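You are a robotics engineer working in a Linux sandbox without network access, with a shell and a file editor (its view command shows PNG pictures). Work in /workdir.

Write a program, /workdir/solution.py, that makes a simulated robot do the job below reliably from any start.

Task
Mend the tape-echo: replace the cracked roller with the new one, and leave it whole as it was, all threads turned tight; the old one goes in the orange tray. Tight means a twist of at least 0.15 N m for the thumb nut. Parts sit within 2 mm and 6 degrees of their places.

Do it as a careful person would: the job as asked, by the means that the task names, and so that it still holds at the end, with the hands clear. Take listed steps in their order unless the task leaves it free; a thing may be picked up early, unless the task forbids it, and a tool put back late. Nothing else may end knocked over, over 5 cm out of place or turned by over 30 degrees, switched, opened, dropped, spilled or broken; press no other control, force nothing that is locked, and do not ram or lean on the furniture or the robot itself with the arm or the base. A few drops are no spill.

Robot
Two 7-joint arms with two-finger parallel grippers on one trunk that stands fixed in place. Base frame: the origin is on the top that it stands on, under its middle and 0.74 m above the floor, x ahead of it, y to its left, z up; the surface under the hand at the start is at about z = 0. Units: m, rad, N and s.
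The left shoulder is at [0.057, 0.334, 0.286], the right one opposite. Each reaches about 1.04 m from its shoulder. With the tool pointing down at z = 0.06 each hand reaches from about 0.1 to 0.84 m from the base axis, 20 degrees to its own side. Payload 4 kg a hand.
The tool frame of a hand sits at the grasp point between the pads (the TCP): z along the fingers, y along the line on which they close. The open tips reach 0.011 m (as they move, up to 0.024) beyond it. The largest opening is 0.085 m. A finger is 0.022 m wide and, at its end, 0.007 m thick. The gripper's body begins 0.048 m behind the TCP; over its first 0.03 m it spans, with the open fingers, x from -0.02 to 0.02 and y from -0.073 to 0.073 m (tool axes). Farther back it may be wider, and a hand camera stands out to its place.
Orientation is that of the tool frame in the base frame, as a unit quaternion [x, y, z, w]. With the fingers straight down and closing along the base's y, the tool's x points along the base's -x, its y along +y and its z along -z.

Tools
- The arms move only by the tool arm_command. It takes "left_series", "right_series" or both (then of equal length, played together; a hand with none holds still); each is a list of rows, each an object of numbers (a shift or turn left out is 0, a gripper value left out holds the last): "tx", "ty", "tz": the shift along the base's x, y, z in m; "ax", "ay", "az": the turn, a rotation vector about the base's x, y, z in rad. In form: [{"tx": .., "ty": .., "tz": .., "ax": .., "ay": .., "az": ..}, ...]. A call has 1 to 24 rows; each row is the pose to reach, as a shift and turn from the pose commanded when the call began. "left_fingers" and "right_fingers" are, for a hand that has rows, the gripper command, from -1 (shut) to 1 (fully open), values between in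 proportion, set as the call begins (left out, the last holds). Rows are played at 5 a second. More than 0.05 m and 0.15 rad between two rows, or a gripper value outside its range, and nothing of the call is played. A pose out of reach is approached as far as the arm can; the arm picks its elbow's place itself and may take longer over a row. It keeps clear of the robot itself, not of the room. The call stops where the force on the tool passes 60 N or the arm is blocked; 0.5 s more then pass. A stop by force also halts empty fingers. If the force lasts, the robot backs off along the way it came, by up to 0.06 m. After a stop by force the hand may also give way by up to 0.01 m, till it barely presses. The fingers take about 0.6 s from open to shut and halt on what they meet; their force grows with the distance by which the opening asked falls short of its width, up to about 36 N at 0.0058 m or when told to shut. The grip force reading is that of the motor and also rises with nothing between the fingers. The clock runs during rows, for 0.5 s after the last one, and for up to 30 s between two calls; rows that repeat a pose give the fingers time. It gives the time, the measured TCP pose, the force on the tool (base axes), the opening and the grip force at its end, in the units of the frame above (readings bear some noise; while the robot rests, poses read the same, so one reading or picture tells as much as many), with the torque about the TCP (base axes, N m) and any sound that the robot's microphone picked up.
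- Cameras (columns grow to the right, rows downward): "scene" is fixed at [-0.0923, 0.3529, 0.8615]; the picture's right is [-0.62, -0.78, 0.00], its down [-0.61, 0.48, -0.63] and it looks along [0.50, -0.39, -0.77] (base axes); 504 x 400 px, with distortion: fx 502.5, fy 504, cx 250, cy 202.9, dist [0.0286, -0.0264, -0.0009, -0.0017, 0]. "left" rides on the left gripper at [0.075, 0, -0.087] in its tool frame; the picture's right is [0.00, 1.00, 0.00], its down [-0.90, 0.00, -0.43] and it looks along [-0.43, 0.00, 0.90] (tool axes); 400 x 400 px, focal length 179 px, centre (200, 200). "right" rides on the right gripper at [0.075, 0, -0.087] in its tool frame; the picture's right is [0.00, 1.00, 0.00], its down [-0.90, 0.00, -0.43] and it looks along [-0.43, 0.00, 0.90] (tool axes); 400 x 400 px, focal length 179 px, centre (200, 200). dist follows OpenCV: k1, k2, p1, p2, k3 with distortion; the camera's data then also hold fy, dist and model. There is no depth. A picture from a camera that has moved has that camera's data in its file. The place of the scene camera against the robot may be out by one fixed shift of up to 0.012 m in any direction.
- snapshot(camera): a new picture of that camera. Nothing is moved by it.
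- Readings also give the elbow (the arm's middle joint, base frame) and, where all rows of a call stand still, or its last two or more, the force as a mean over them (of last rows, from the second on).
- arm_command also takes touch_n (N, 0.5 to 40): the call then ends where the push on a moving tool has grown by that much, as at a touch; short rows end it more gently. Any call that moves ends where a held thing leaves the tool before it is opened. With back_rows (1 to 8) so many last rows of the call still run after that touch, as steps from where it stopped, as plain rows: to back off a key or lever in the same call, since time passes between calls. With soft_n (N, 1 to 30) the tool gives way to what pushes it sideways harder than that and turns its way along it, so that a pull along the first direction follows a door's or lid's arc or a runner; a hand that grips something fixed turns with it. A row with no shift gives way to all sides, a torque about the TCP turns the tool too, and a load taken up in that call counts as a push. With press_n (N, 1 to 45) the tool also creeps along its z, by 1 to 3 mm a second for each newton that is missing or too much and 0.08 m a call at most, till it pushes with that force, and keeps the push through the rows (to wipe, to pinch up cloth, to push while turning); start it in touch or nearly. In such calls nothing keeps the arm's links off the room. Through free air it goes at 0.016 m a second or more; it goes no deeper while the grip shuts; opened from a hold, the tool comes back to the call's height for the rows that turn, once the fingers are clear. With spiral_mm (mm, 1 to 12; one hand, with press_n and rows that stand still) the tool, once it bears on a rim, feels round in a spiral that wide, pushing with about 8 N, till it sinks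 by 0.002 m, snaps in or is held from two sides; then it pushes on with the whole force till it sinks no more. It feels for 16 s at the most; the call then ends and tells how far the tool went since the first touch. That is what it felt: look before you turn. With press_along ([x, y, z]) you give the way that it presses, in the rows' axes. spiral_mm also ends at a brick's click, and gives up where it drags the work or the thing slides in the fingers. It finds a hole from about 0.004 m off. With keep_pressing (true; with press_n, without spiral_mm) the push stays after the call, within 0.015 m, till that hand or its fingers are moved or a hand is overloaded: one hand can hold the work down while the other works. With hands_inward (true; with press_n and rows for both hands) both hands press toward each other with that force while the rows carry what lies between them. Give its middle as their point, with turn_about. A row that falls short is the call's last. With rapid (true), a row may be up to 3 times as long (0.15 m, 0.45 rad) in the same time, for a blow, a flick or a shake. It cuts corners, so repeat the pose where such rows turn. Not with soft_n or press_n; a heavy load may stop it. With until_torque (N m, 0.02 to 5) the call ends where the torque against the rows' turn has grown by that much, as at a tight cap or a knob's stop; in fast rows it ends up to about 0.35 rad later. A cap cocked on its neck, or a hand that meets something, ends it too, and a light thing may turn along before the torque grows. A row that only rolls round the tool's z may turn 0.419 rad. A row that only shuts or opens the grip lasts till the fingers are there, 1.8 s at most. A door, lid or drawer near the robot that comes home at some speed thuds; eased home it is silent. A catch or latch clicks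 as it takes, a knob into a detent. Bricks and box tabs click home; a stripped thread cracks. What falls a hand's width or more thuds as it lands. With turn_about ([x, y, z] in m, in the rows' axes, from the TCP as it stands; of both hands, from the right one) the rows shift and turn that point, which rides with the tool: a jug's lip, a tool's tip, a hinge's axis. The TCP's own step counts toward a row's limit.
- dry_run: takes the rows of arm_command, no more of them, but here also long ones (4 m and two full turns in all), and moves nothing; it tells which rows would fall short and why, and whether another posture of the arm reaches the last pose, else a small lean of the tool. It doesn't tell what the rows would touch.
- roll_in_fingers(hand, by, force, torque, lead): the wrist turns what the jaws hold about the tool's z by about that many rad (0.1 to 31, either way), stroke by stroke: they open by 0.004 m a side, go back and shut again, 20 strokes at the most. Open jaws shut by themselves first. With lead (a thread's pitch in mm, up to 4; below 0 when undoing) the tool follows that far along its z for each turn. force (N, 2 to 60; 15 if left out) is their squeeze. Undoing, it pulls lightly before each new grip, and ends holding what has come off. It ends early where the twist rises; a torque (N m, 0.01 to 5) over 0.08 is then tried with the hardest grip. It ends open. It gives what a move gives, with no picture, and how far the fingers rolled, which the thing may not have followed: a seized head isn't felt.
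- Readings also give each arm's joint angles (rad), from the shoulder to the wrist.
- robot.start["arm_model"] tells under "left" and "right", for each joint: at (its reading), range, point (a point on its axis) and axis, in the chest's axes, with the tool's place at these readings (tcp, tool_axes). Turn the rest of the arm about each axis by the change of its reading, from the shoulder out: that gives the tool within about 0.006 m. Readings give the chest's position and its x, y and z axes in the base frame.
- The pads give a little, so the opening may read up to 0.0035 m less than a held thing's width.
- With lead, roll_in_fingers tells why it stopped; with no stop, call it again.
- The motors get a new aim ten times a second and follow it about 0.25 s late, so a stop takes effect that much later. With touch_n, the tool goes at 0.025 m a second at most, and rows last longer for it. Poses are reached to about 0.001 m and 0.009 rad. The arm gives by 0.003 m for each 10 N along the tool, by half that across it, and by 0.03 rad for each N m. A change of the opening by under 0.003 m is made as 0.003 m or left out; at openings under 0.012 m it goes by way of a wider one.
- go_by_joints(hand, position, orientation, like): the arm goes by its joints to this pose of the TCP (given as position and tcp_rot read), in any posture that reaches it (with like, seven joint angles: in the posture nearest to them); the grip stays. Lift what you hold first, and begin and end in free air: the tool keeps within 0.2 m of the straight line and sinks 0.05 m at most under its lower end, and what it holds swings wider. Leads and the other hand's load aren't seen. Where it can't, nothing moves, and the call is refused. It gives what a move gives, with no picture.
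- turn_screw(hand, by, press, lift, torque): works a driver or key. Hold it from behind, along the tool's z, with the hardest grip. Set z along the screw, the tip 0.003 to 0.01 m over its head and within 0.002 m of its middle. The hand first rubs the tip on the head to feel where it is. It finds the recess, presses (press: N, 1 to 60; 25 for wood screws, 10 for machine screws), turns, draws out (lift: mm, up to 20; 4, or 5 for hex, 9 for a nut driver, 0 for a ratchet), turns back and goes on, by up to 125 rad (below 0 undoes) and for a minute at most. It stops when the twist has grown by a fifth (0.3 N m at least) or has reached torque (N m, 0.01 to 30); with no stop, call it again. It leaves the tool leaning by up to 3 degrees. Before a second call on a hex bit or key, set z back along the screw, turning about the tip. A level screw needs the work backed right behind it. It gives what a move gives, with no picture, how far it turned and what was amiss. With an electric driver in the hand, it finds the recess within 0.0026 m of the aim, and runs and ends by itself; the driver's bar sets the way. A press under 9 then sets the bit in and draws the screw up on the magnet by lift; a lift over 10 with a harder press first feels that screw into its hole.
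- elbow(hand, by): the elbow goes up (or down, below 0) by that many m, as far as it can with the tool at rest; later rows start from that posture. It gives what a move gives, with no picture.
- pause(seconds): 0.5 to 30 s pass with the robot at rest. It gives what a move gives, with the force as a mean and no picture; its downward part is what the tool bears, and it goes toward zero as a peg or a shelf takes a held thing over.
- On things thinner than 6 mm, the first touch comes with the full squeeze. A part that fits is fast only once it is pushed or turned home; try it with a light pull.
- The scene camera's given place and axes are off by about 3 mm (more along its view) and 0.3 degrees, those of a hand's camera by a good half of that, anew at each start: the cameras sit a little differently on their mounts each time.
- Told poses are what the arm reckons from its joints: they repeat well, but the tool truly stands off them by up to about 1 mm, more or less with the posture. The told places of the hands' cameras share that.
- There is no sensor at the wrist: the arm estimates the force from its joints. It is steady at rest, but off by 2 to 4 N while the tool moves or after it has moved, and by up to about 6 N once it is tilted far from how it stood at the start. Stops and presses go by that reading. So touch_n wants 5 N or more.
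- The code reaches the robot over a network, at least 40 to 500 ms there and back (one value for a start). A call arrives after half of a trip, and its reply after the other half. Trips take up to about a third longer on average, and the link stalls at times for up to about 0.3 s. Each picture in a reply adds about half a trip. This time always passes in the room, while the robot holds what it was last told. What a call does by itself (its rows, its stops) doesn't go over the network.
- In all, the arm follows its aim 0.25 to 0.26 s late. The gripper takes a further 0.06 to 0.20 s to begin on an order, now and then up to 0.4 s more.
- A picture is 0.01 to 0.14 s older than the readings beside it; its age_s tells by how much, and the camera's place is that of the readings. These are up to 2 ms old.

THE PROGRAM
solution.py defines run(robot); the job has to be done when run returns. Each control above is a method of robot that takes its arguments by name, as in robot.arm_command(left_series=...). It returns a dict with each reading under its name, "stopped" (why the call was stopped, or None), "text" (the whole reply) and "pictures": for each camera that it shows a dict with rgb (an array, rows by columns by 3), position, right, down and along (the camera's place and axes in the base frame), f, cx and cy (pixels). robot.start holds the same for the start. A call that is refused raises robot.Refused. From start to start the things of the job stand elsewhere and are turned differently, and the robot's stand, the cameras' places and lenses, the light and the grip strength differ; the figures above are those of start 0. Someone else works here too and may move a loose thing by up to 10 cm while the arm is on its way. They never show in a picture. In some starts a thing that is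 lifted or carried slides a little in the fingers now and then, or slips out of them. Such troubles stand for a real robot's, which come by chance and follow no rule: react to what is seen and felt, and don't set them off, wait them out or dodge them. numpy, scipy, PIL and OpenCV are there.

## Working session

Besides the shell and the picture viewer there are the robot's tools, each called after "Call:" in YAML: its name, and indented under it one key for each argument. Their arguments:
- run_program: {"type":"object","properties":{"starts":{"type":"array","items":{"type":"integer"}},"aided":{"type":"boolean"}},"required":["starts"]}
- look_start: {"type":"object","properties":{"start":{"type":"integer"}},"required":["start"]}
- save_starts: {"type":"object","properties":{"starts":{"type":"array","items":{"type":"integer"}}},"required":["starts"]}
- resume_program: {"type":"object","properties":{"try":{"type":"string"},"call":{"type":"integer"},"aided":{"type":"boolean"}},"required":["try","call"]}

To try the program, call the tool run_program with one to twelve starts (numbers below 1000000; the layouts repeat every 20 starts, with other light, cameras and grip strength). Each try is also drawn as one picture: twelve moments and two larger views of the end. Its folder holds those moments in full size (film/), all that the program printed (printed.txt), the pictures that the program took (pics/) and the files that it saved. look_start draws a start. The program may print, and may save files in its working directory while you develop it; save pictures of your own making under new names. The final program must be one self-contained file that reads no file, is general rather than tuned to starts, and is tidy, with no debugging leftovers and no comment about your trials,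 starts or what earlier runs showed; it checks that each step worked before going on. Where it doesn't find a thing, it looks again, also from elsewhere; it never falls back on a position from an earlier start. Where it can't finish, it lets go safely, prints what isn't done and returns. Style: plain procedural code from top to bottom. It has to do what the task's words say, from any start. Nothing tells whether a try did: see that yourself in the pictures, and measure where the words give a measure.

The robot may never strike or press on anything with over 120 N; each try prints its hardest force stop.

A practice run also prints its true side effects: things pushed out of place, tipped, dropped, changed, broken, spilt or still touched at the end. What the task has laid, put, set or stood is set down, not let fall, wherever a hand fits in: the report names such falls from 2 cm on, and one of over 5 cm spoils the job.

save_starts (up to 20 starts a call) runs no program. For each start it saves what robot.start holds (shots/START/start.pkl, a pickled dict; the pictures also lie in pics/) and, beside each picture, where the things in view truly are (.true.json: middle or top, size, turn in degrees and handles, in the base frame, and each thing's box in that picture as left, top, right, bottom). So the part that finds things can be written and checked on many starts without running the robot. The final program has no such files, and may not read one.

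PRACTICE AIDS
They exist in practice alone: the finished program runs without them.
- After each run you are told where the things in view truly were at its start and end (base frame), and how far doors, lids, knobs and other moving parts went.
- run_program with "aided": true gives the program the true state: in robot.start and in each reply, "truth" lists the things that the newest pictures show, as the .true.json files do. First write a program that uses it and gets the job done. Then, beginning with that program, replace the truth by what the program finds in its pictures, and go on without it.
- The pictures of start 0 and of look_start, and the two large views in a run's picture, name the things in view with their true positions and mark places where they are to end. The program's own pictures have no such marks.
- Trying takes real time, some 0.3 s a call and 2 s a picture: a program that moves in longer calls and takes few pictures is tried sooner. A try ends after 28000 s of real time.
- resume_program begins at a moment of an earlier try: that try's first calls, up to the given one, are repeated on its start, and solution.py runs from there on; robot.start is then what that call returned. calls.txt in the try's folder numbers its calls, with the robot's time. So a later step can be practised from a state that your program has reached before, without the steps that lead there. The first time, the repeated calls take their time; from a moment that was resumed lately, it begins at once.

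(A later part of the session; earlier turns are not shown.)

Call:
run_program:
  starts: [140,141,142,143,144,145,146,147,148,149,150,151]

```text
start 140: the program ran to its end; ended at 652 s after 312 calls; force stops 0; side effects: none; picture: runs/029_start140/film.png
truly, at the start (base frame, m): new roller middle [0.368, 0.181, 0.015], turned -14.0 degrees; head cover middle [0.263, 0.02, 0.079], turned -90.0 degrees; thumb nut middle [0.263, 0.102, 0.105], turned -90.0 degrees; thumb nut middle [0.263, -0.062, 0.105], turned -90.0 degrees; orange tray top [0.37, -0.205, 0.013], turned -90.0 degrees; leaflet middle [0.554, -0.048, 0.133], turned -88.0 degrees; echo blend knob middle [0.334, -0.05, 0.067], turned to 0.0 degrees (shut -135.0, open 135.0); echo repeats knob middle [0.334, 0.09, 0.067], turned to 0.0 degrees (shut -135.0, open 135.0); scrap tray middle [0.37, -0.205, 0.021], turned -90.0 degrees; echo speed knob middle [0.334, 0.02, 0.067], turned to 0.0 degrees (shut -135.0, open 135.0); tape echo middle [0.275, 0.02, 0.06], turned -90.0 degrees; green parts board middle [0.285, 0.02, 0.005], turned -90.0 degrees
truly, at the end (base frame, m): head cover middle [0.262, 0.019, 0.079], turned -90.0 degrees; thumb nut middle [0.262, 0.102, 0.105], turned -30.0 degrees; thumb nut middle [0.263, -0.062, 0.105], turned -37.0 degrees; cracked roller middle [0.371, -0.205, 0.019], turned -63.0 degrees
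truly, parts that move: echo blend knob turns from -135 (shut) to 135 (open) degrees: 0 at the start, 0 to 0 on the way, 0 at the end; echo repeats knob turns from -135 (shut) to 135 (open) degrees: 0 at the start, 0 to 0 on the way, 0 at the end; echo speed knob turns from -135 (shut) to 135 (open) degrees: 0 at the start, 0 to 0 on the way, 0 at the end
The echo is mended.

start 141: the program ran to its end; ended at 647 s after 314 calls; force stops 0; side effects: none; picture: runs/029_start141/film.png
truly, at the start (base frame, m): new roller middle [0.404, 0.07, 0.015], turned -63.0 degrees; head cover middle [0.263, -0.03, 0.079], turned -90.0 degrees; thumb nut middle [0.263, 0.052, 0.105], turned -90.0 degrees; thumb nut middle [0.263, -0.112, 0.105], turned -90.0 degrees; orange tray top [0.37, -0.255, 0.013], turned -90.0 degrees; scrap tray middle [0.37, -0.255, 0.021], turned -90.0 degrees; echo repeats knob middle [0.334, 0.04, 0.067], turned to 0.0 degrees (shut -135.0, open 135.0); echo blend knob middle [0.334, -0.1, 0.067], turned to 0.0 degrees (shut -135.0, open 135.0); echo speed knob middle [0.334, -0.03, 0.067], turned to 0.0 degrees (shut -135.0, open 135.0); leaflet middle [0.562, -0.04, 0.133], turned -92.0 degrees; tape echo middle [0.275, -0.03, 0.06], turned -90.0 degrees; green parts board middle [0.285, -0.03, 0.005], turned -90.0 degrees
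truly, at the end (base frame, m): new roller middle [0.255, -0.076, 0.07], turned -90.0 degrees; head cover middle [0.262, -0.03, 0.079], turned -90.0 degrees; thumb nut middle [0.263, 0.052, 0.105], turned -36.0 degrees; thumb nut middle [0.262, -0.112, 0.105], turned -37.0 degrees; cracked roller middle [0.37, -0.254, 0.019], turned -66.0 degrees; orange tray top [0.37, -0.255, 0.013], turned -90.0 degrees; scrap tray middle [0.37, -0.255, 0.021], turned -90.0 degrees
truly, parts that move: echo repeats knob turns from -135 (shut) to 135 (open) degrees: 0 at the start, 0 to 0 on the way, 0 at the end; echo blend knob turns from -135 (shut) to 135 (open) degrees: 0 at the start, 0 to 0 on the way, 0 at the end; echo speed knob turns from -135 (shut) to 135 (open) degrees: 0 at the start, 0 to 0 on the way, 0 at the end
The echo is mended.

start 142: the program ran to its end; ended at 701 s after 315 calls; force stops 0; side effects: none; picture: runs/029_start142/film.png
truly, at the start (base frame, m): new roller middle [0.397, 0.255, 0.015], turned 176.0 degrees; head cover middle [0.263, 0.12, 0.079], turned -90.0 degrees; thumb nut middle [0.263, 0.202, 0.105], turned -90.0 degrees; thumb nut middle [0.263, 0.038, 0.105], turned -90.0 degrees; orange tray top [0.37, -0.105, 0.013], turned -90.0 degrees; echo blend knob middle [0.334, 0.05, 0.067], turned to 0.0 degrees (shut -135.0, open 135.0); echo speed knob middle [0.334, 0.12, 0.067], turned to 0.0 degrees (shut -135.0, open 135.0); leaflet middle [0.547, 0.132, 0.133], turned -90.0 degrees; echo repeats knob middle [0.334, 0.19, 0.067], turned to 0.0 degrees (shut -135.0, open 135.0); tape echo middle [0.275, 0.12, 0.06], turned -90.0 degrees; scrap tray middle [0.37, -0.105, 0.021], turned -90.0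 degrees; green parts board middle [0.285, 0.12, 0.005], turned -90.0 degrees; drum key middle [0.779, 0.449, 0.066], turned -70.0 degrees
truly, at the end (base frame, m): head cover middle [0.263, 0.118, 0.079], turned -90.0 degrees; thumb nut middle [0.262, 0.201, 0.105], turned -36.0 degrees; thumb nut middle [0.262, 0.037, 0.105], turned -37.0 degrees; cracked roller middle [0.371, -0.105, 0.019], turned -63.0 degrees; orange tray top [0.37, -0.105, 0.013], turned -90.0 degrees; echo repeats knob middle [0.333, 0.189, 0.067], turned to 0.0 degrees (shut -135.0, open 135.0)
truly, parts that move: echo blend knob turns from -135 (shut) to 135 (open) degrees: 0 at the start, 0 to 0 on the way, 0 at the end; echo speed knob turns from -135 (shut) to 135 (open) degrees: 0 at the start, 0 to 0 on the way, 0 at the end; echo repeats knob turns from -135 (shut) to 135 (open) degrees: 0 at the start, 0 to 0 on the way, 0 at the end
The echo is mended.

start 143: the program ran to its end; ended at 698 s after 327 calls; force stops 0; side effects: none; picture: runs/029_start143/film.png
truly, at the start (base frame, m): new roller middle [0.344, 0.244, 0.015], turned -5.0 degrees; head cover middle [0.263, 0.07, 0.079], turned -90.0 degrees; thumb nut middle [0.263, 0.152, 0.105], turned -90.0 degrees; thumb nut middle [0.263, -0.012, 0.105], turned -90.0 degrees; orange tray top [0.37, -0.155, 0.013], turned -90.0 degrees; echo blend knob middle [0.334, 0.0, 0.067], turned to 0.0 degrees (shut -135.0, open 135.0); echo speed knob middle [0.334, 0.07, 0.067], turned to 0.0 degrees (shut -135.0, open 135.0); scrap tray middle [0.37, -0.155, 0.021], turned -90.0 degrees; leaflet middle [0.56, 0.044, 0.133], turned -88.0 degrees; drum key middle [0.779, 0.399, 0.066],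 turned -70.0 degrees; tape echo middle [0.275, 0.07, 0.06], turned -90.0 degrees; echo repeats knob middle [0.334, 0.14, 0.067], turned to 0.0 degrees (shut -135.0, open 135.0); drum tension gauge middle [0.81, 0.26, 0.112], turned -90.0 degrees; green parts board middle [0.285, 0.07, 0.005], turned -90.0 degrees
truly, at the end (base frame, m): head cover middle [0.262, 0.069, 0.079], turned -90.0 degrees; thumb nut middle [0.262, 0.152, 0.105], turned -39.0 degrees; thumb nut middle [0.262, -0.012, 0.105], turned -38.0 degrees; cracked roller middle [0.371, -0.155, 0.019], turned -63.0 degrees; orange tray top [0.37, -0.155, 0.013], turned -90.0 degrees
truly, parts that move: echo blend knob turns from -135 (shut) to 135 (open) degrees: 0 at the start, 0 to 0 on the way, 0 at the end; echo speed knob turns from -135 (shut) to 135 (open) degrees: 0 at the start, 0 to 0 on the way, 0 at the end; echo repeats knob turns from -135 (shut) to 135 (open) degrees: 0 at the start, 0 to 0 on the way, 0 at the end
The echo is mended.

start 144: the program ran to its end; ended at 684 s after 318 calls; force stops 0; side effects: none; picture: runs/029_start144/film.png
truly, at the start (base frame, m): new roller middle [0.462, 0.171, 0.015], turned 36.0 degrees; head cover middle [0.313, 0.07, 0.079], turned -90.0 degrees; thumb nut middle [0.313, 0.152, 0.105], turned -90.0 degrees; thumb nut middle [0.313, -0.012, 0.105], turned -90.0 degrees; orange tray top [0.42, -0.155, 0.013], turned -90.0 degrees; echo repeats knob middle [0.384, 0.14, 0.067], turned to 0.0 degrees (shut -135.0, open 135.0); echo blend knob middle [0.384, 0.0, 0.067], turned to 0.0 degrees (shut -135.0, open 135.0); scrap tray middle [0.42, -0.155, 0.021], turned -90.0 degrees; echo speed knob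 middle [0.384, 0.07, 0.067], turned to 0.0 degrees (shut -135.0, open 135.0); leaflet middle [0.597, 0.04, 0.133], turned -89.0 degrees; tape echo middle [0.325, 0.07, 0.06], turned -90.0 degrees; green parts board middle [0.335, 0.07, 0.005], turned -90.0 degrees
truly, at the end (base frame, m): head cover middle [0.313, 0.069, 0.079], turned -90.0 degrees; thumb nut middle [0.313, 0.152, 0.105], turned -41.0 degrees; thumb nut middle [0.313, -0.012, 0.105], turned -38.0 degrees; cracked roller middle [0.42, -0.156, 0.019], turned -63.0 degrees; label feeder middle [0.156, 0.74, 0.038], turned -90.0 degrees
truly, parts that move: echo repeats knob turns from -135 (shut) to 135 (open) degrees: 0 at the start, 0 to 0 on the way, -0 at the end; echo blend knob turns from -135 (shut) to 135 (open) degrees: 0 at the start, 0 to 0 on the way, -0 at the end; echo speed knob turns from -135 (shut) to 135 (open) degrees: 0 at the start, 0 to 0 on the way, -0 at the end
The echo is mended.

start 145: the program ran to its end; ended at 623 s after 312 calls; force stops 0; side effects: none; picture: runs/029_start145/film.png
truly, at the start (base frame, m): new roller middle [0.396, 0.198, 0.015], turned 121.0 degrees; head cover middle [0.263, 0.02, 0.079], turned -90.0 degrees; thumb nut middle [0.263, 0.102, 0.105], turned -90.0 degrees; thumb nut middle [0.263, -0.062, 0.105], turned -90.0 degrees; orange tray top [0.37, -0.205, 0.013], turned -90.0 degrees; echo blend knob middle [0.334, -0.05, 0.067], turned to 0.0 degrees (shut -135.0, open 135.0); echo repeats knob middle [0.334, 0.09, 0.067], turned to 0.0 degrees (shut -135.0, open 135.0); leaflet middle [0.554, 0.01, 0.133], turned -89.0 degrees; scrap tray middle [0.37, -0.205, 0.021], turned -90.0 degrees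; echo speed knob middle [0.334, 0.02, 0.067], turned to 0.0 degrees (shut -135.0, open 135.0); drum tension gauge middle [0.81, 0.21, 0.112], turned -90.0 degrees; drum key middle [0.779, 0.349, 0.066], turned -70.0 degrees; tape echo middle [0.275, 0.02, 0.06], turned -90.0 degrees; green parts board middle [0.285, 0.02, 0.005], turned -90.0 degrees
truly, at the end (base frame, m): head cover middle [0.262, 0.019, 0.079], turned -90.0 degrees; thumb nut middle [0.262, 0.102, 0.105], turned -38.0 degrees; thumb nut middle [0.262, -0.062, 0.105], turned -33.0 degrees; cracked roller middle [0.37, -0.205, 0.019], turned -68.0 degrees; orange tray top [0.37, -0.206, 0.013], turned -90.0 degrees
truly, parts that move: echo blend knob turns from -135 (shut) to 135 (open) degrees: 0 at the start, 0 to 0 on the way, 0 at the end; echo repeats knob turns from -135 (shut) to 135 (open) degrees: 0 at the start, 0 to 0 on the way, 0 at the end; echo speed knob turns from -135 (shut) to 135 (open) degrees: 0 at the start, 0 to 0 on the way, 0 at the end
The echo is mended.

start 146: the program ran to its end; ended at 651 s after 313 calls; force stops 0; side effects: none; picture: runs/029_start146/film.png
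truly, at the start (base frame, m): new roller middle [0.449, 0.188, 0.015], turned 109.0 degrees; head cover middle [0.313, 0.07, 0.079], turned -90.0 degrees; thumb nut middle [0.313, 0.152, 0.105], turned -90.0 degrees; thumb nut middle [0.313, -0.012, 0.105], turned -90.0 degrees; orange tray top [0.42, -0.155, 0.013], turned -90.0 degrees; echo blend knob middle [0.384, 0.0, 0.067], turned to 0.0 degrees (shut -135.0, open 135.0); echo repeats knob middle [0.384, 0.14, 0.067], turned to 0.0 degrees (shut -135.0, open 135.0); echo speed knob middle [0.384, 0.07, 0.067], turned to 0.0 degrees (shut -135.0, open 135.0); scrap tray middle [0.42, -0.155, 0.021], turned -90.0 degrees; tape echo middle [0.325, 0.07, 0.06], turned -90.0 degrees; leaflet middle [0.603, 0.031, 0.133], turned -87.0 degrees; green parts board middle [0.335, 0.07, 0.005], turned -90.0 degrees
truly, at the end (base frame, m): head cover middle [0.312, 0.069, 0.079], turned -90.0 degrees; thumb nut middle [0.312, 0.152, 0.105], turned -36.0 degrees; thumb nut middle [0.313, -0.012, 0.105], turned -38.0 degrees; cracked roller middle [0.421, -0.155, 0.019], turned -63.0 degrees; orange tray top [0.419, -0.156, 0.013], turned -90.0 degrees
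truly, parts that move: echo blend knob turns from -135 (shut) to 135 (open) degrees: 0 at the start, 0 to 0 on the way, -0 at the end; echo repeats knob turns from -135 (shut) to 135 (open) degrees: 0 at the start, 0 to 0 on the way, -0 at the end; echo speed knob turns from -135 (shut) to 135 (open) degrees: 0 at the start, 0 to 0 on the way, -0 at the end
The echo is mended.

start 147: the program ran to its end; ended at 715 s after 315 calls; force stops 0; side effects: none; picture: runs/029_start147/film.png
truly, at the start (base frame, m): new roller middle [0.442, 0.121, 0.015], turned -23.0 degrees; head cover middle [0.313, 0.07, 0.079], turned -90.0 degrees; thumb nut middle [0.313, 0.152, 0.105], turned -90.0 degrees; thumb nut middle [0.313, -0.012, 0.105], turned -90.0 degrees; orange tray top [0.42, -0.155, 0.013], turned -90.0 degrees; echo repeats knob middle [0.384, 0.14, 0.067], turned to 0.0 degrees (shut -135.0, open 135.0); echo speed knob middle [0.384, 0.07, 0.067], turned to 0.0 degrees (shut -135.0, open 135.0); tape echo middle [0.325, 0.07, 0.06], turned -90.0 degrees; echo blend knob middle [0.384, 0.0, 0.067], turned to 0.0 degrees (shut -135.0, open 135.0); green parts board middle [0.335, 0.07, 0.005], turned -90.0 degrees; leaflet middle [0.606, 0.029, 0.133], turned -88.0 degrees; scrap tray middle [0.42, -0.155, 0.021], turned -90.0 degrees
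truly, at the end (base frame, m): head cover middle [0.312, 0.069, 0.079], turned -89.0 degrees; thumb nut middle [0.312, 0.152, 0.105], turned -28.0 degrees; thumb nut middle [0.312, -0.012, 0.105], turned -42.0 degrees; cracked roller middle [0.42, -0.155, 0.019], turned -65.0 degrees; orange tray top [0.42, -0.156, 0.013], turned -90.0 degrees
truly, parts that move: echo repeats knob turns from -135 (shut) to 135 (open) degrees: 0 at the start, 0 to 0 on the way, 0 at the end; echo speed knob turns from -135 (shut) to 135 (open) degrees: 0 at the start, 0 to 0 on the way, 0 at the end; echo blend knob turns from -135 (shut) to 135 (open) degrees: 0 at the start, 0 to 0 on the way, 0 at the end
The echo is mended.

start 148: the program ran to its end; ended at 666 s after 323 calls; force stops 0; side effects: none; picture: runs/029_start148/film.png
truly, at the start (base frame, m): new roller middle [0.414, 0.06, 0.015], turned -91.0 degrees; head cover middle [0.263, -0.08, 0.079], turned -90.0 degrees; thumb nut middle [0.263, 0.002, 0.105], turned -90.0 degrees; thumb nut middle [0.263, -0.162, 0.105], turned -90.0 degrees; orange tray top [0.37, -0.305, 0.013], turned -90.0 degrees; echo repeats knob middle [0.334, -0.01, 0.067], turned to 0.0 degrees (shut -135.0, open 135.0); echo blend knob middle [0.334, -0.15, 0.067], turned to 0.0 degrees (shut -135.0, open 135.0); leaflet middle [0.553, -0.104, 0.133], turned -88.0 degrees; echo speed knob middle [0.334, -0.08, 0.067], turned to 0.0 degrees (shut -135.0, open 135.0); scrap tray middle [0.37, -0.305, 0.021], turned -90.0 degrees; tape echo middle [0.275, -0.08, 0.06], turned -90.0 degrees
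truly, at the end (base frame, m): new roller middle [0.255, -0.126, 0.07], turned -117.0 degrees; head cover middle [0.262, -0.08, 0.079], turned -90.0 degrees; thumb nut middle [0.262, 0.001, 0.105], turned -38.0 degrees; thumb nut middle [0.262, -0.163, 0.105], turned -39.0 degrees; cracked roller middle [0.37, -0.304, 0.019], turned -63.0 degrees; orange tray top [0.369, -0.305, 0.013], turned -90.0 degrees; scrap tray middle [0.369, -0.305, 0.021], turned -90.0 degrees
truly, parts that move: echo repeats knob turns from -135 (shut) to 135 (open) degrees: 0 at the start, 0 to 0 on the way, 0 at the end; echo blend knob turns from -135 (shut) to 135 (open) degrees: 0 at the start, 0 to 0 on the way, 0 at the end; echo speed knob turns from -135 (shut) to 135 (open) degrees: 0 at the start, 0 to 0 on the way, 0 at the end
The echo is mended.

start 149: the program ran to its end; ended at 648 s after 311 calls; force stops 0; side effects: none; picture: runs/029_start149/film.png
truly, at the start (base frame, m): new roller middle [0.389, 0.229, 0.015], turned 12.0 degrees; head cover middle [0.263, 0.02, 0.079], turned -90.0 degrees; thumb nut middle [0.263, 0.102, 0.105], turned -90.0 degrees; thumb nut middle [0.263, -0.062, 0.105], turned -90.0 degrees; orange tray top [0.37, -0.205, 0.013], turned -90.0 degrees; echo repeats knob middle [0.334, 0.09, 0.067], turned to 0.0 degrees (shut -135.0, open 135.0); leaflet middle [0.545, 0.055, 0.133], turned -90.0 degrees; echo blend knob middle [0.334, -0.05, 0.067], turned to 0.0 degrees (shut -135.0, open 135.0); echo speed knob middle [0.334, 0.02, 0.067], turned to 0.0 degrees (shut -135.0, open 135.0); scrap tray middle [0.37, -0.205, 0.021], turned -90.0 degrees; tape echo middle [0.275, 0.02, 0.06], turned -90.0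 degrees; green parts board middle [0.285, 0.02, 0.005], turned -90.0 degrees
truly, at the end (base frame, m): head cover middle [0.262, 0.02, 0.079], turned -90.0 degrees; thumb nut middle [0.262, 0.102, 0.105], turned -25.0 degrees; thumb nut middle [0.263, -0.062, 0.105], turned -32.0 degrees; cracked roller middle [0.37, -0.204, 0.019], turned -62.0 degrees; orange tray top [0.37, -0.205, 0.013], turned -90.0 degrees
truly, parts that move: echo repeats knob turns from -135 (shut) to 135 (open) degrees: 0 at the start, 0 to 0 on the way, 0 at the end; echo blend knob turns from -135 (shut) to 135 (open) degrees: 0 at the start, 0 to 0 on the way, 0 at the end; echo speed knob turns from -135 (shut) to 135 (open) degrees: 0 at the start, 0 to 0 on the way, 0 at the end
The echo is mended.

start 150: the program ran to its end; ended at 675 s after 314 calls; force stops 0; side effects: none; picture: runs/029_start150/film.png
truly, at the start (base frame, m): new roller middle [0.447, 0.125, 0.015], turned 146.0 degrees; head cover middle [0.313, 0.07, 0.079], turned -90.0 degrees; thumb nut middle [0.313, 0.152, 0.105], turned -90.0 degrees; thumb nut middle [0.313, -0.012, 0.105], turned -90.0 degrees; orange tray top [0.42, -0.155, 0.013], turned -90.0 degrees; echo repeats knob middle [0.384, 0.14, 0.067], turned to 0.0 degrees (shut -135.0, open 135.0); echo blend knob middle [0.384, 0.0, 0.067], turned to 0.0 degrees (shut -135.0, open 135.0); echo speed knob middle [0.384, 0.07, 0.067], turned to 0.0 degrees (shut -135.0, open 135.0); scrap tray middle [0.42, -0.155, 0.021], turned -90.0 degrees; tape echo middle [0.325, 0.07, 0.06], turned -90.0 degrees; green parts board middle [0.335, 0.07, 0.005], turned -90.0 degrees; leaflet middle [0.615, 0.036,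 0.133], turned -91.0 degrees
truly, at the end (base frame, m): head cover middle [0.312, 0.07, 0.079], turned -90.0 degrees; thumb nut middle [0.311, 0.153, 0.105], turned -36.0 degrees; thumb nut middle [0.312, -0.011, 0.105], turned -39.0 degrees; cracked roller middle [0.42, -0.154, 0.019], turned -73.0 degrees; orange tray top [0.42, -0.155, 0.013], turned -90.0 degrees
truly, parts that move: echo repeats knob turns from -135 (shut) to 135 (open) degrees: 0 at the start, 0 to 0 on the way, -0 at the end; echo blend knob turns from -135 (shut) to 135 (open) degrees: 0 at the start, 0 to 0 on the way, -0 at the end; echo speed knob turns from -135 (shut) to 135 (open) degrees: 0 at the start, 0 to 0 on the way, -0 at the end
The echo is mended.

start 151: the program ran to its end; ended at 645 s after 315 calls; force stops 0; side effects: none; picture: runs/029_start151/film.png
truly, at the start (base frame, m): new roller middle [0.461, 0.033, 0.015], turned -145.0 degrees; head cover middle [0.313, -0.08, 0.079], turned -90.0 degrees; thumb nut middle [0.313, 0.002, 0.105], turned -90.0 degrees; thumb nut middle [0.313, -0.162, 0.105], turned -90.0 degrees; orange tray top [0.42, -0.305, 0.013], turned -90.0 degrees; echo repeats knob middle [0.384, -0.01, 0.067], turned to 0.0 degrees (shut -135.0, open 135.0); echo speed knob middle [0.384, -0.08, 0.067], turned to 0.0 degrees (shut -135.0, open 135.0); leaflet middle [0.615, -0.038, 0.133], turned -90.0 degrees; echo blend knob middle [0.384, -0.15, 0.067], turned to 0.0 degrees (shut -135.0, open 135.0); scrap tray middle [0.42, -0.305, 0.021], turned -90.0 degrees; tape echo middle [0.325, -0.08, 0.06], turned -90.0 degrees; green parts board middle [0.335, -0.08, 0.005], turned -90.0 degrees
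truly, at the end (base frame, m): new roller middle [0.305, -0.126, 0.07], turned -172.0 degrees; head cover middle [0.313, -0.081, 0.079], turned -90.0 degrees; thumb nut middle [0.313, 0.001, 0.105], turned -33.0 degrees; thumb nut middle [0.312, -0.163, 0.105], turned -39.0 degrees; cracked roller middle [0.42, -0.306, 0.019], turned -63.0 degrees; orange tray top [0.42, -0.305, 0.013], turned -90.0 degrees; label feeder middle [0.156, 0.59, 0.038], turned -90.0 degrees; scrap tray middle [0.42, -0.305, 0.021], turned -90.0 degrees
truly, parts that move: echo repeats knob turns from -135 (shut) to 135 (open) degrees: 0 at the start, 0 to 0 on the way, 0 at the end; echo speed knob turns from -135 (shut) to 135 (open) degrees: 0 at the start, 0 to 0 on the way, 0 at the end; echo blend knob turns from -135 (shut) to 135 (open) degrees: 0 at the start, 0 to 0 on the way, 0 at the end
The echo is mended.
```

View /workdir/runs/029_start143/film.png

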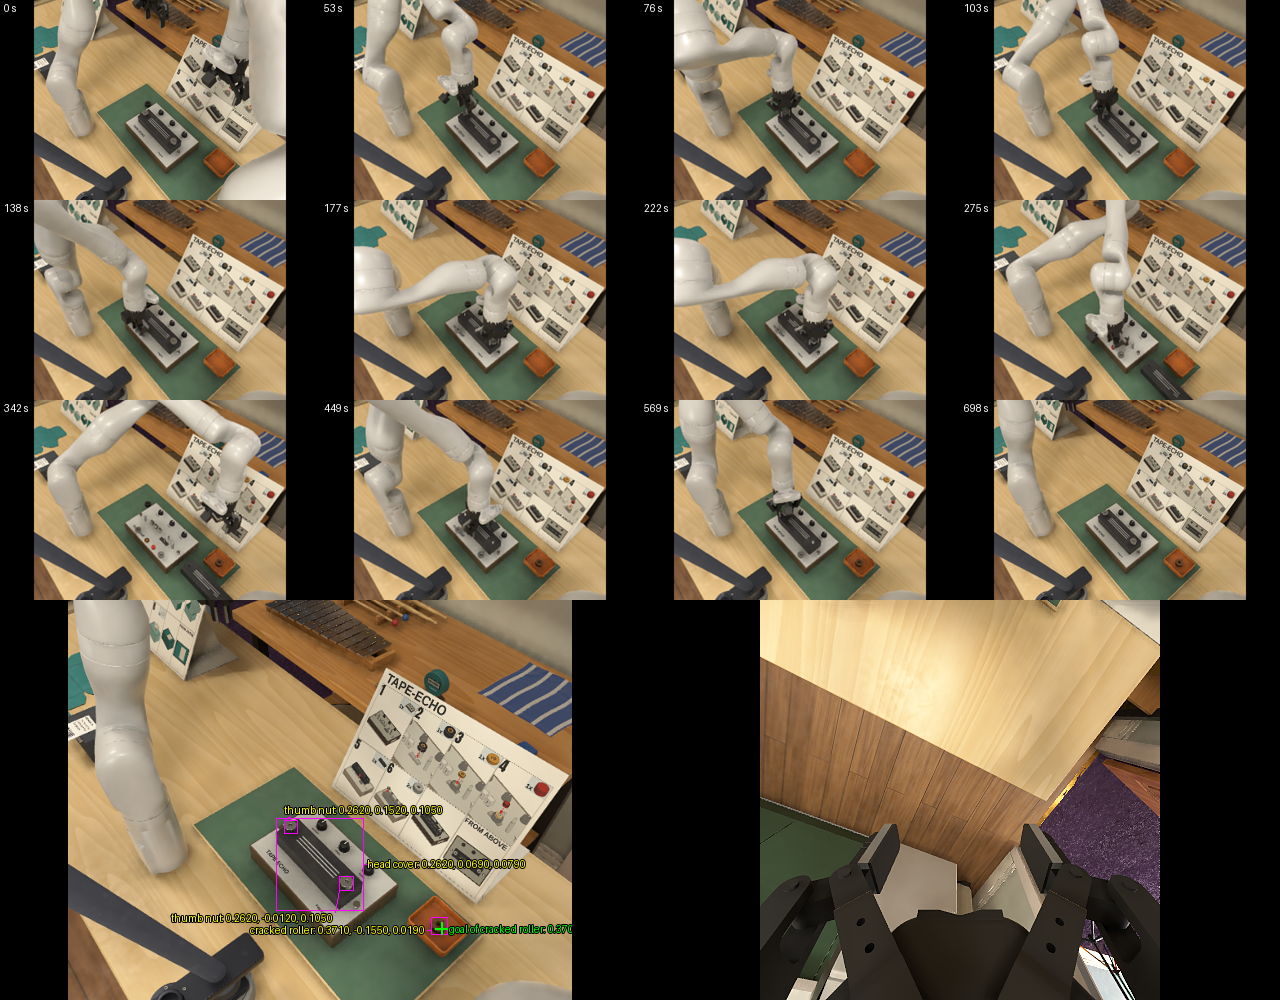

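```bash
cd /workdir; ls runs/029_start143; for s in 140 141 142 143 144 145 146 147 148 149 150 151; do echo "== $s: $(cat runs/029_start$s/printed.txt | tr '\n' '|')"; grep -n "roll_in" runs/029_start$s/calls.txt | cut -c1-260; done
```

```text
calls.txt
film
film.png
pics
printed.txt
solution.py
== 140: The echo is mended.|
268:268 524.5 s roll_in_fingers
304:304 639.1 s roll_in_fingers
== 141: The echo is mended.|
269:269 520.0 s roll_in_fingers
306:306 634.3 s roll_in_fingers
== 142: The echo is mended.|
270:270 570.7 s roll_in_fingers
307:307 687.2 s roll_in_fingers
== 143: The echo is mended.|
283:283 569.0 s roll_in_fingers
319:319 684.1 s roll_in_fingers
== 144: The echo is mended.|
274:274 551.6 s roll_in_fingers
310:310 670.6 s roll_in_fingers
== 145: The echo is mended.|
268:268 500.1 s roll_in_fingers
304:304 610.2 s roll_in_fingers
== 146: The echo is mended.|
269:269 526.3 s roll_in_fingers
305:305 638.0 s roll_in_fingers
== 147: The echo is mended.|
271:271 580.8 s roll_in_fingers
307:307 700.8 s roll_in_fingers
== 148: The echo is mended.|
272:272 527.2 s roll_in_fingers
315:315 654.9 s roll_in_fingers
== 149: The echo is mended.|
267:267 519.9 s roll_in_fingers
303:303 635.0 s roll_in_fingers
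== 150: The echo is mended.|
269:269 539.3 s roll_in_fingers
306:306 660.7 s roll_in_fingers
== 151: The echo is mended.|
271:271 525.0 s roll_in_fingers
307:307 632.7 s roll_in_fingers
```

```bash
cd /workdir && for s in 140 143 148; do echo "== $s"; awk '{print $4}' runs/029_start$s/calls.txt | sort | uniq -c | tr '\n' ' '; echo; grep -n snapshot runs/029_start$s/calls.txt | cut -d' ' -f1 | cut -d: -f1 | tr '\n' ' '; echo; done; sed -n 265,323p runs/029_start148/calls.txt | cut -c1-150
```

```text
== 140
    265 arm_command       2 roll_in_fingers      45 snapshot 
4 6 11 13 15 17 19 46 48 75 77 79 81 95 97 110 112 125 127 134 136 144 146 149 151 154 156 168 170 174 176 189 191 195 197 209 211 215 217 229 231 239 241 275 277 
== 143
    273 arm_command       1 go_by_joints       2 roll_in_fingers      51 snapshot 
6 8 13 15 17 19 21 48 50 77 79 81 83 97 99 112 114 127 129 136 138 146 148 151 153 155 157 159 161 163 165 168 170 183 185 189 191 204 206 210 212 224 226 230 232 244 246 254 256 290 292 
== 148
    273 arm_command       1 go_by_joints       2 roll_in_fingers      47 snapshot 
6 8 13 15 17 19 21 48 50 77 79 81 83 97 99 112 114 127 129 136 138 146 148 151 153 156 158 171 173 177 179 192 194 198 200 212 214 218 220 232 234 242 244 279 282 285 287 
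265 485.3 s arm_command
266 490.9 s arm_command
267 496.5 s arm_command
268 502.2 s arm_command
269 507.6 s arm_command
270 512.9 s arm_command
271 516.1 s arm_command
272 527.2 s roll_in_fingers
273 528.0 s arm_command
274 529.2 s arm_command
275 531.4 s arm_command
276 532.3 s arm_command
277 534.1 s arm_command
278 537.9 s arm_command
279 538.0 s snapshot
280 539.4 s arm_command
281 540.7 s arm_command
282 540.8 s snapshot
283 544.2 s arm_command
284 548.0 s arm_command
285 548.1 s snapshot
286 549.0 s arm_command
287 549.1 s snapshot
288 550.5 s arm_command
289 552.2 s arm_command
290 553.6 s arm_command
291 554.8 s arm_command
292 555.8 s arm_command
293 557.7 s arm_command
294 558.5 s arm_command
295 560.1 s arm_command
296 565.0 s arm_command
297 565.8 s arm_command
298 571.0 s arm_command
299 571.8 s arm_command
300 573.0 s arm_command
301 573.8 s arm_command
302 579.7 s arm_command
303 585.4 s arm_command
304 590.7 s arm_command
305 596.3 s arm_command
306 601.6 s arm_command
307 607.4 s arm_command
308 612.7 s arm_command
309 618.2 s arm_command
310 623.6 s arm_command
311 628.9 s arm_command
312 634.4 s arm_command
313 639.6 s arm_command
314 643.6 s arm_command
315 654.9 s roll_in_fingers
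316 655.7 s arm_command
317 656.9 s arm_command
318 659.0 s arm_command
319 659.8 s arm_command
320 661.0 s arm_command
321 662.2 s arm_command
322 664.1 s arm_command
323 666.2 s arm_command
```

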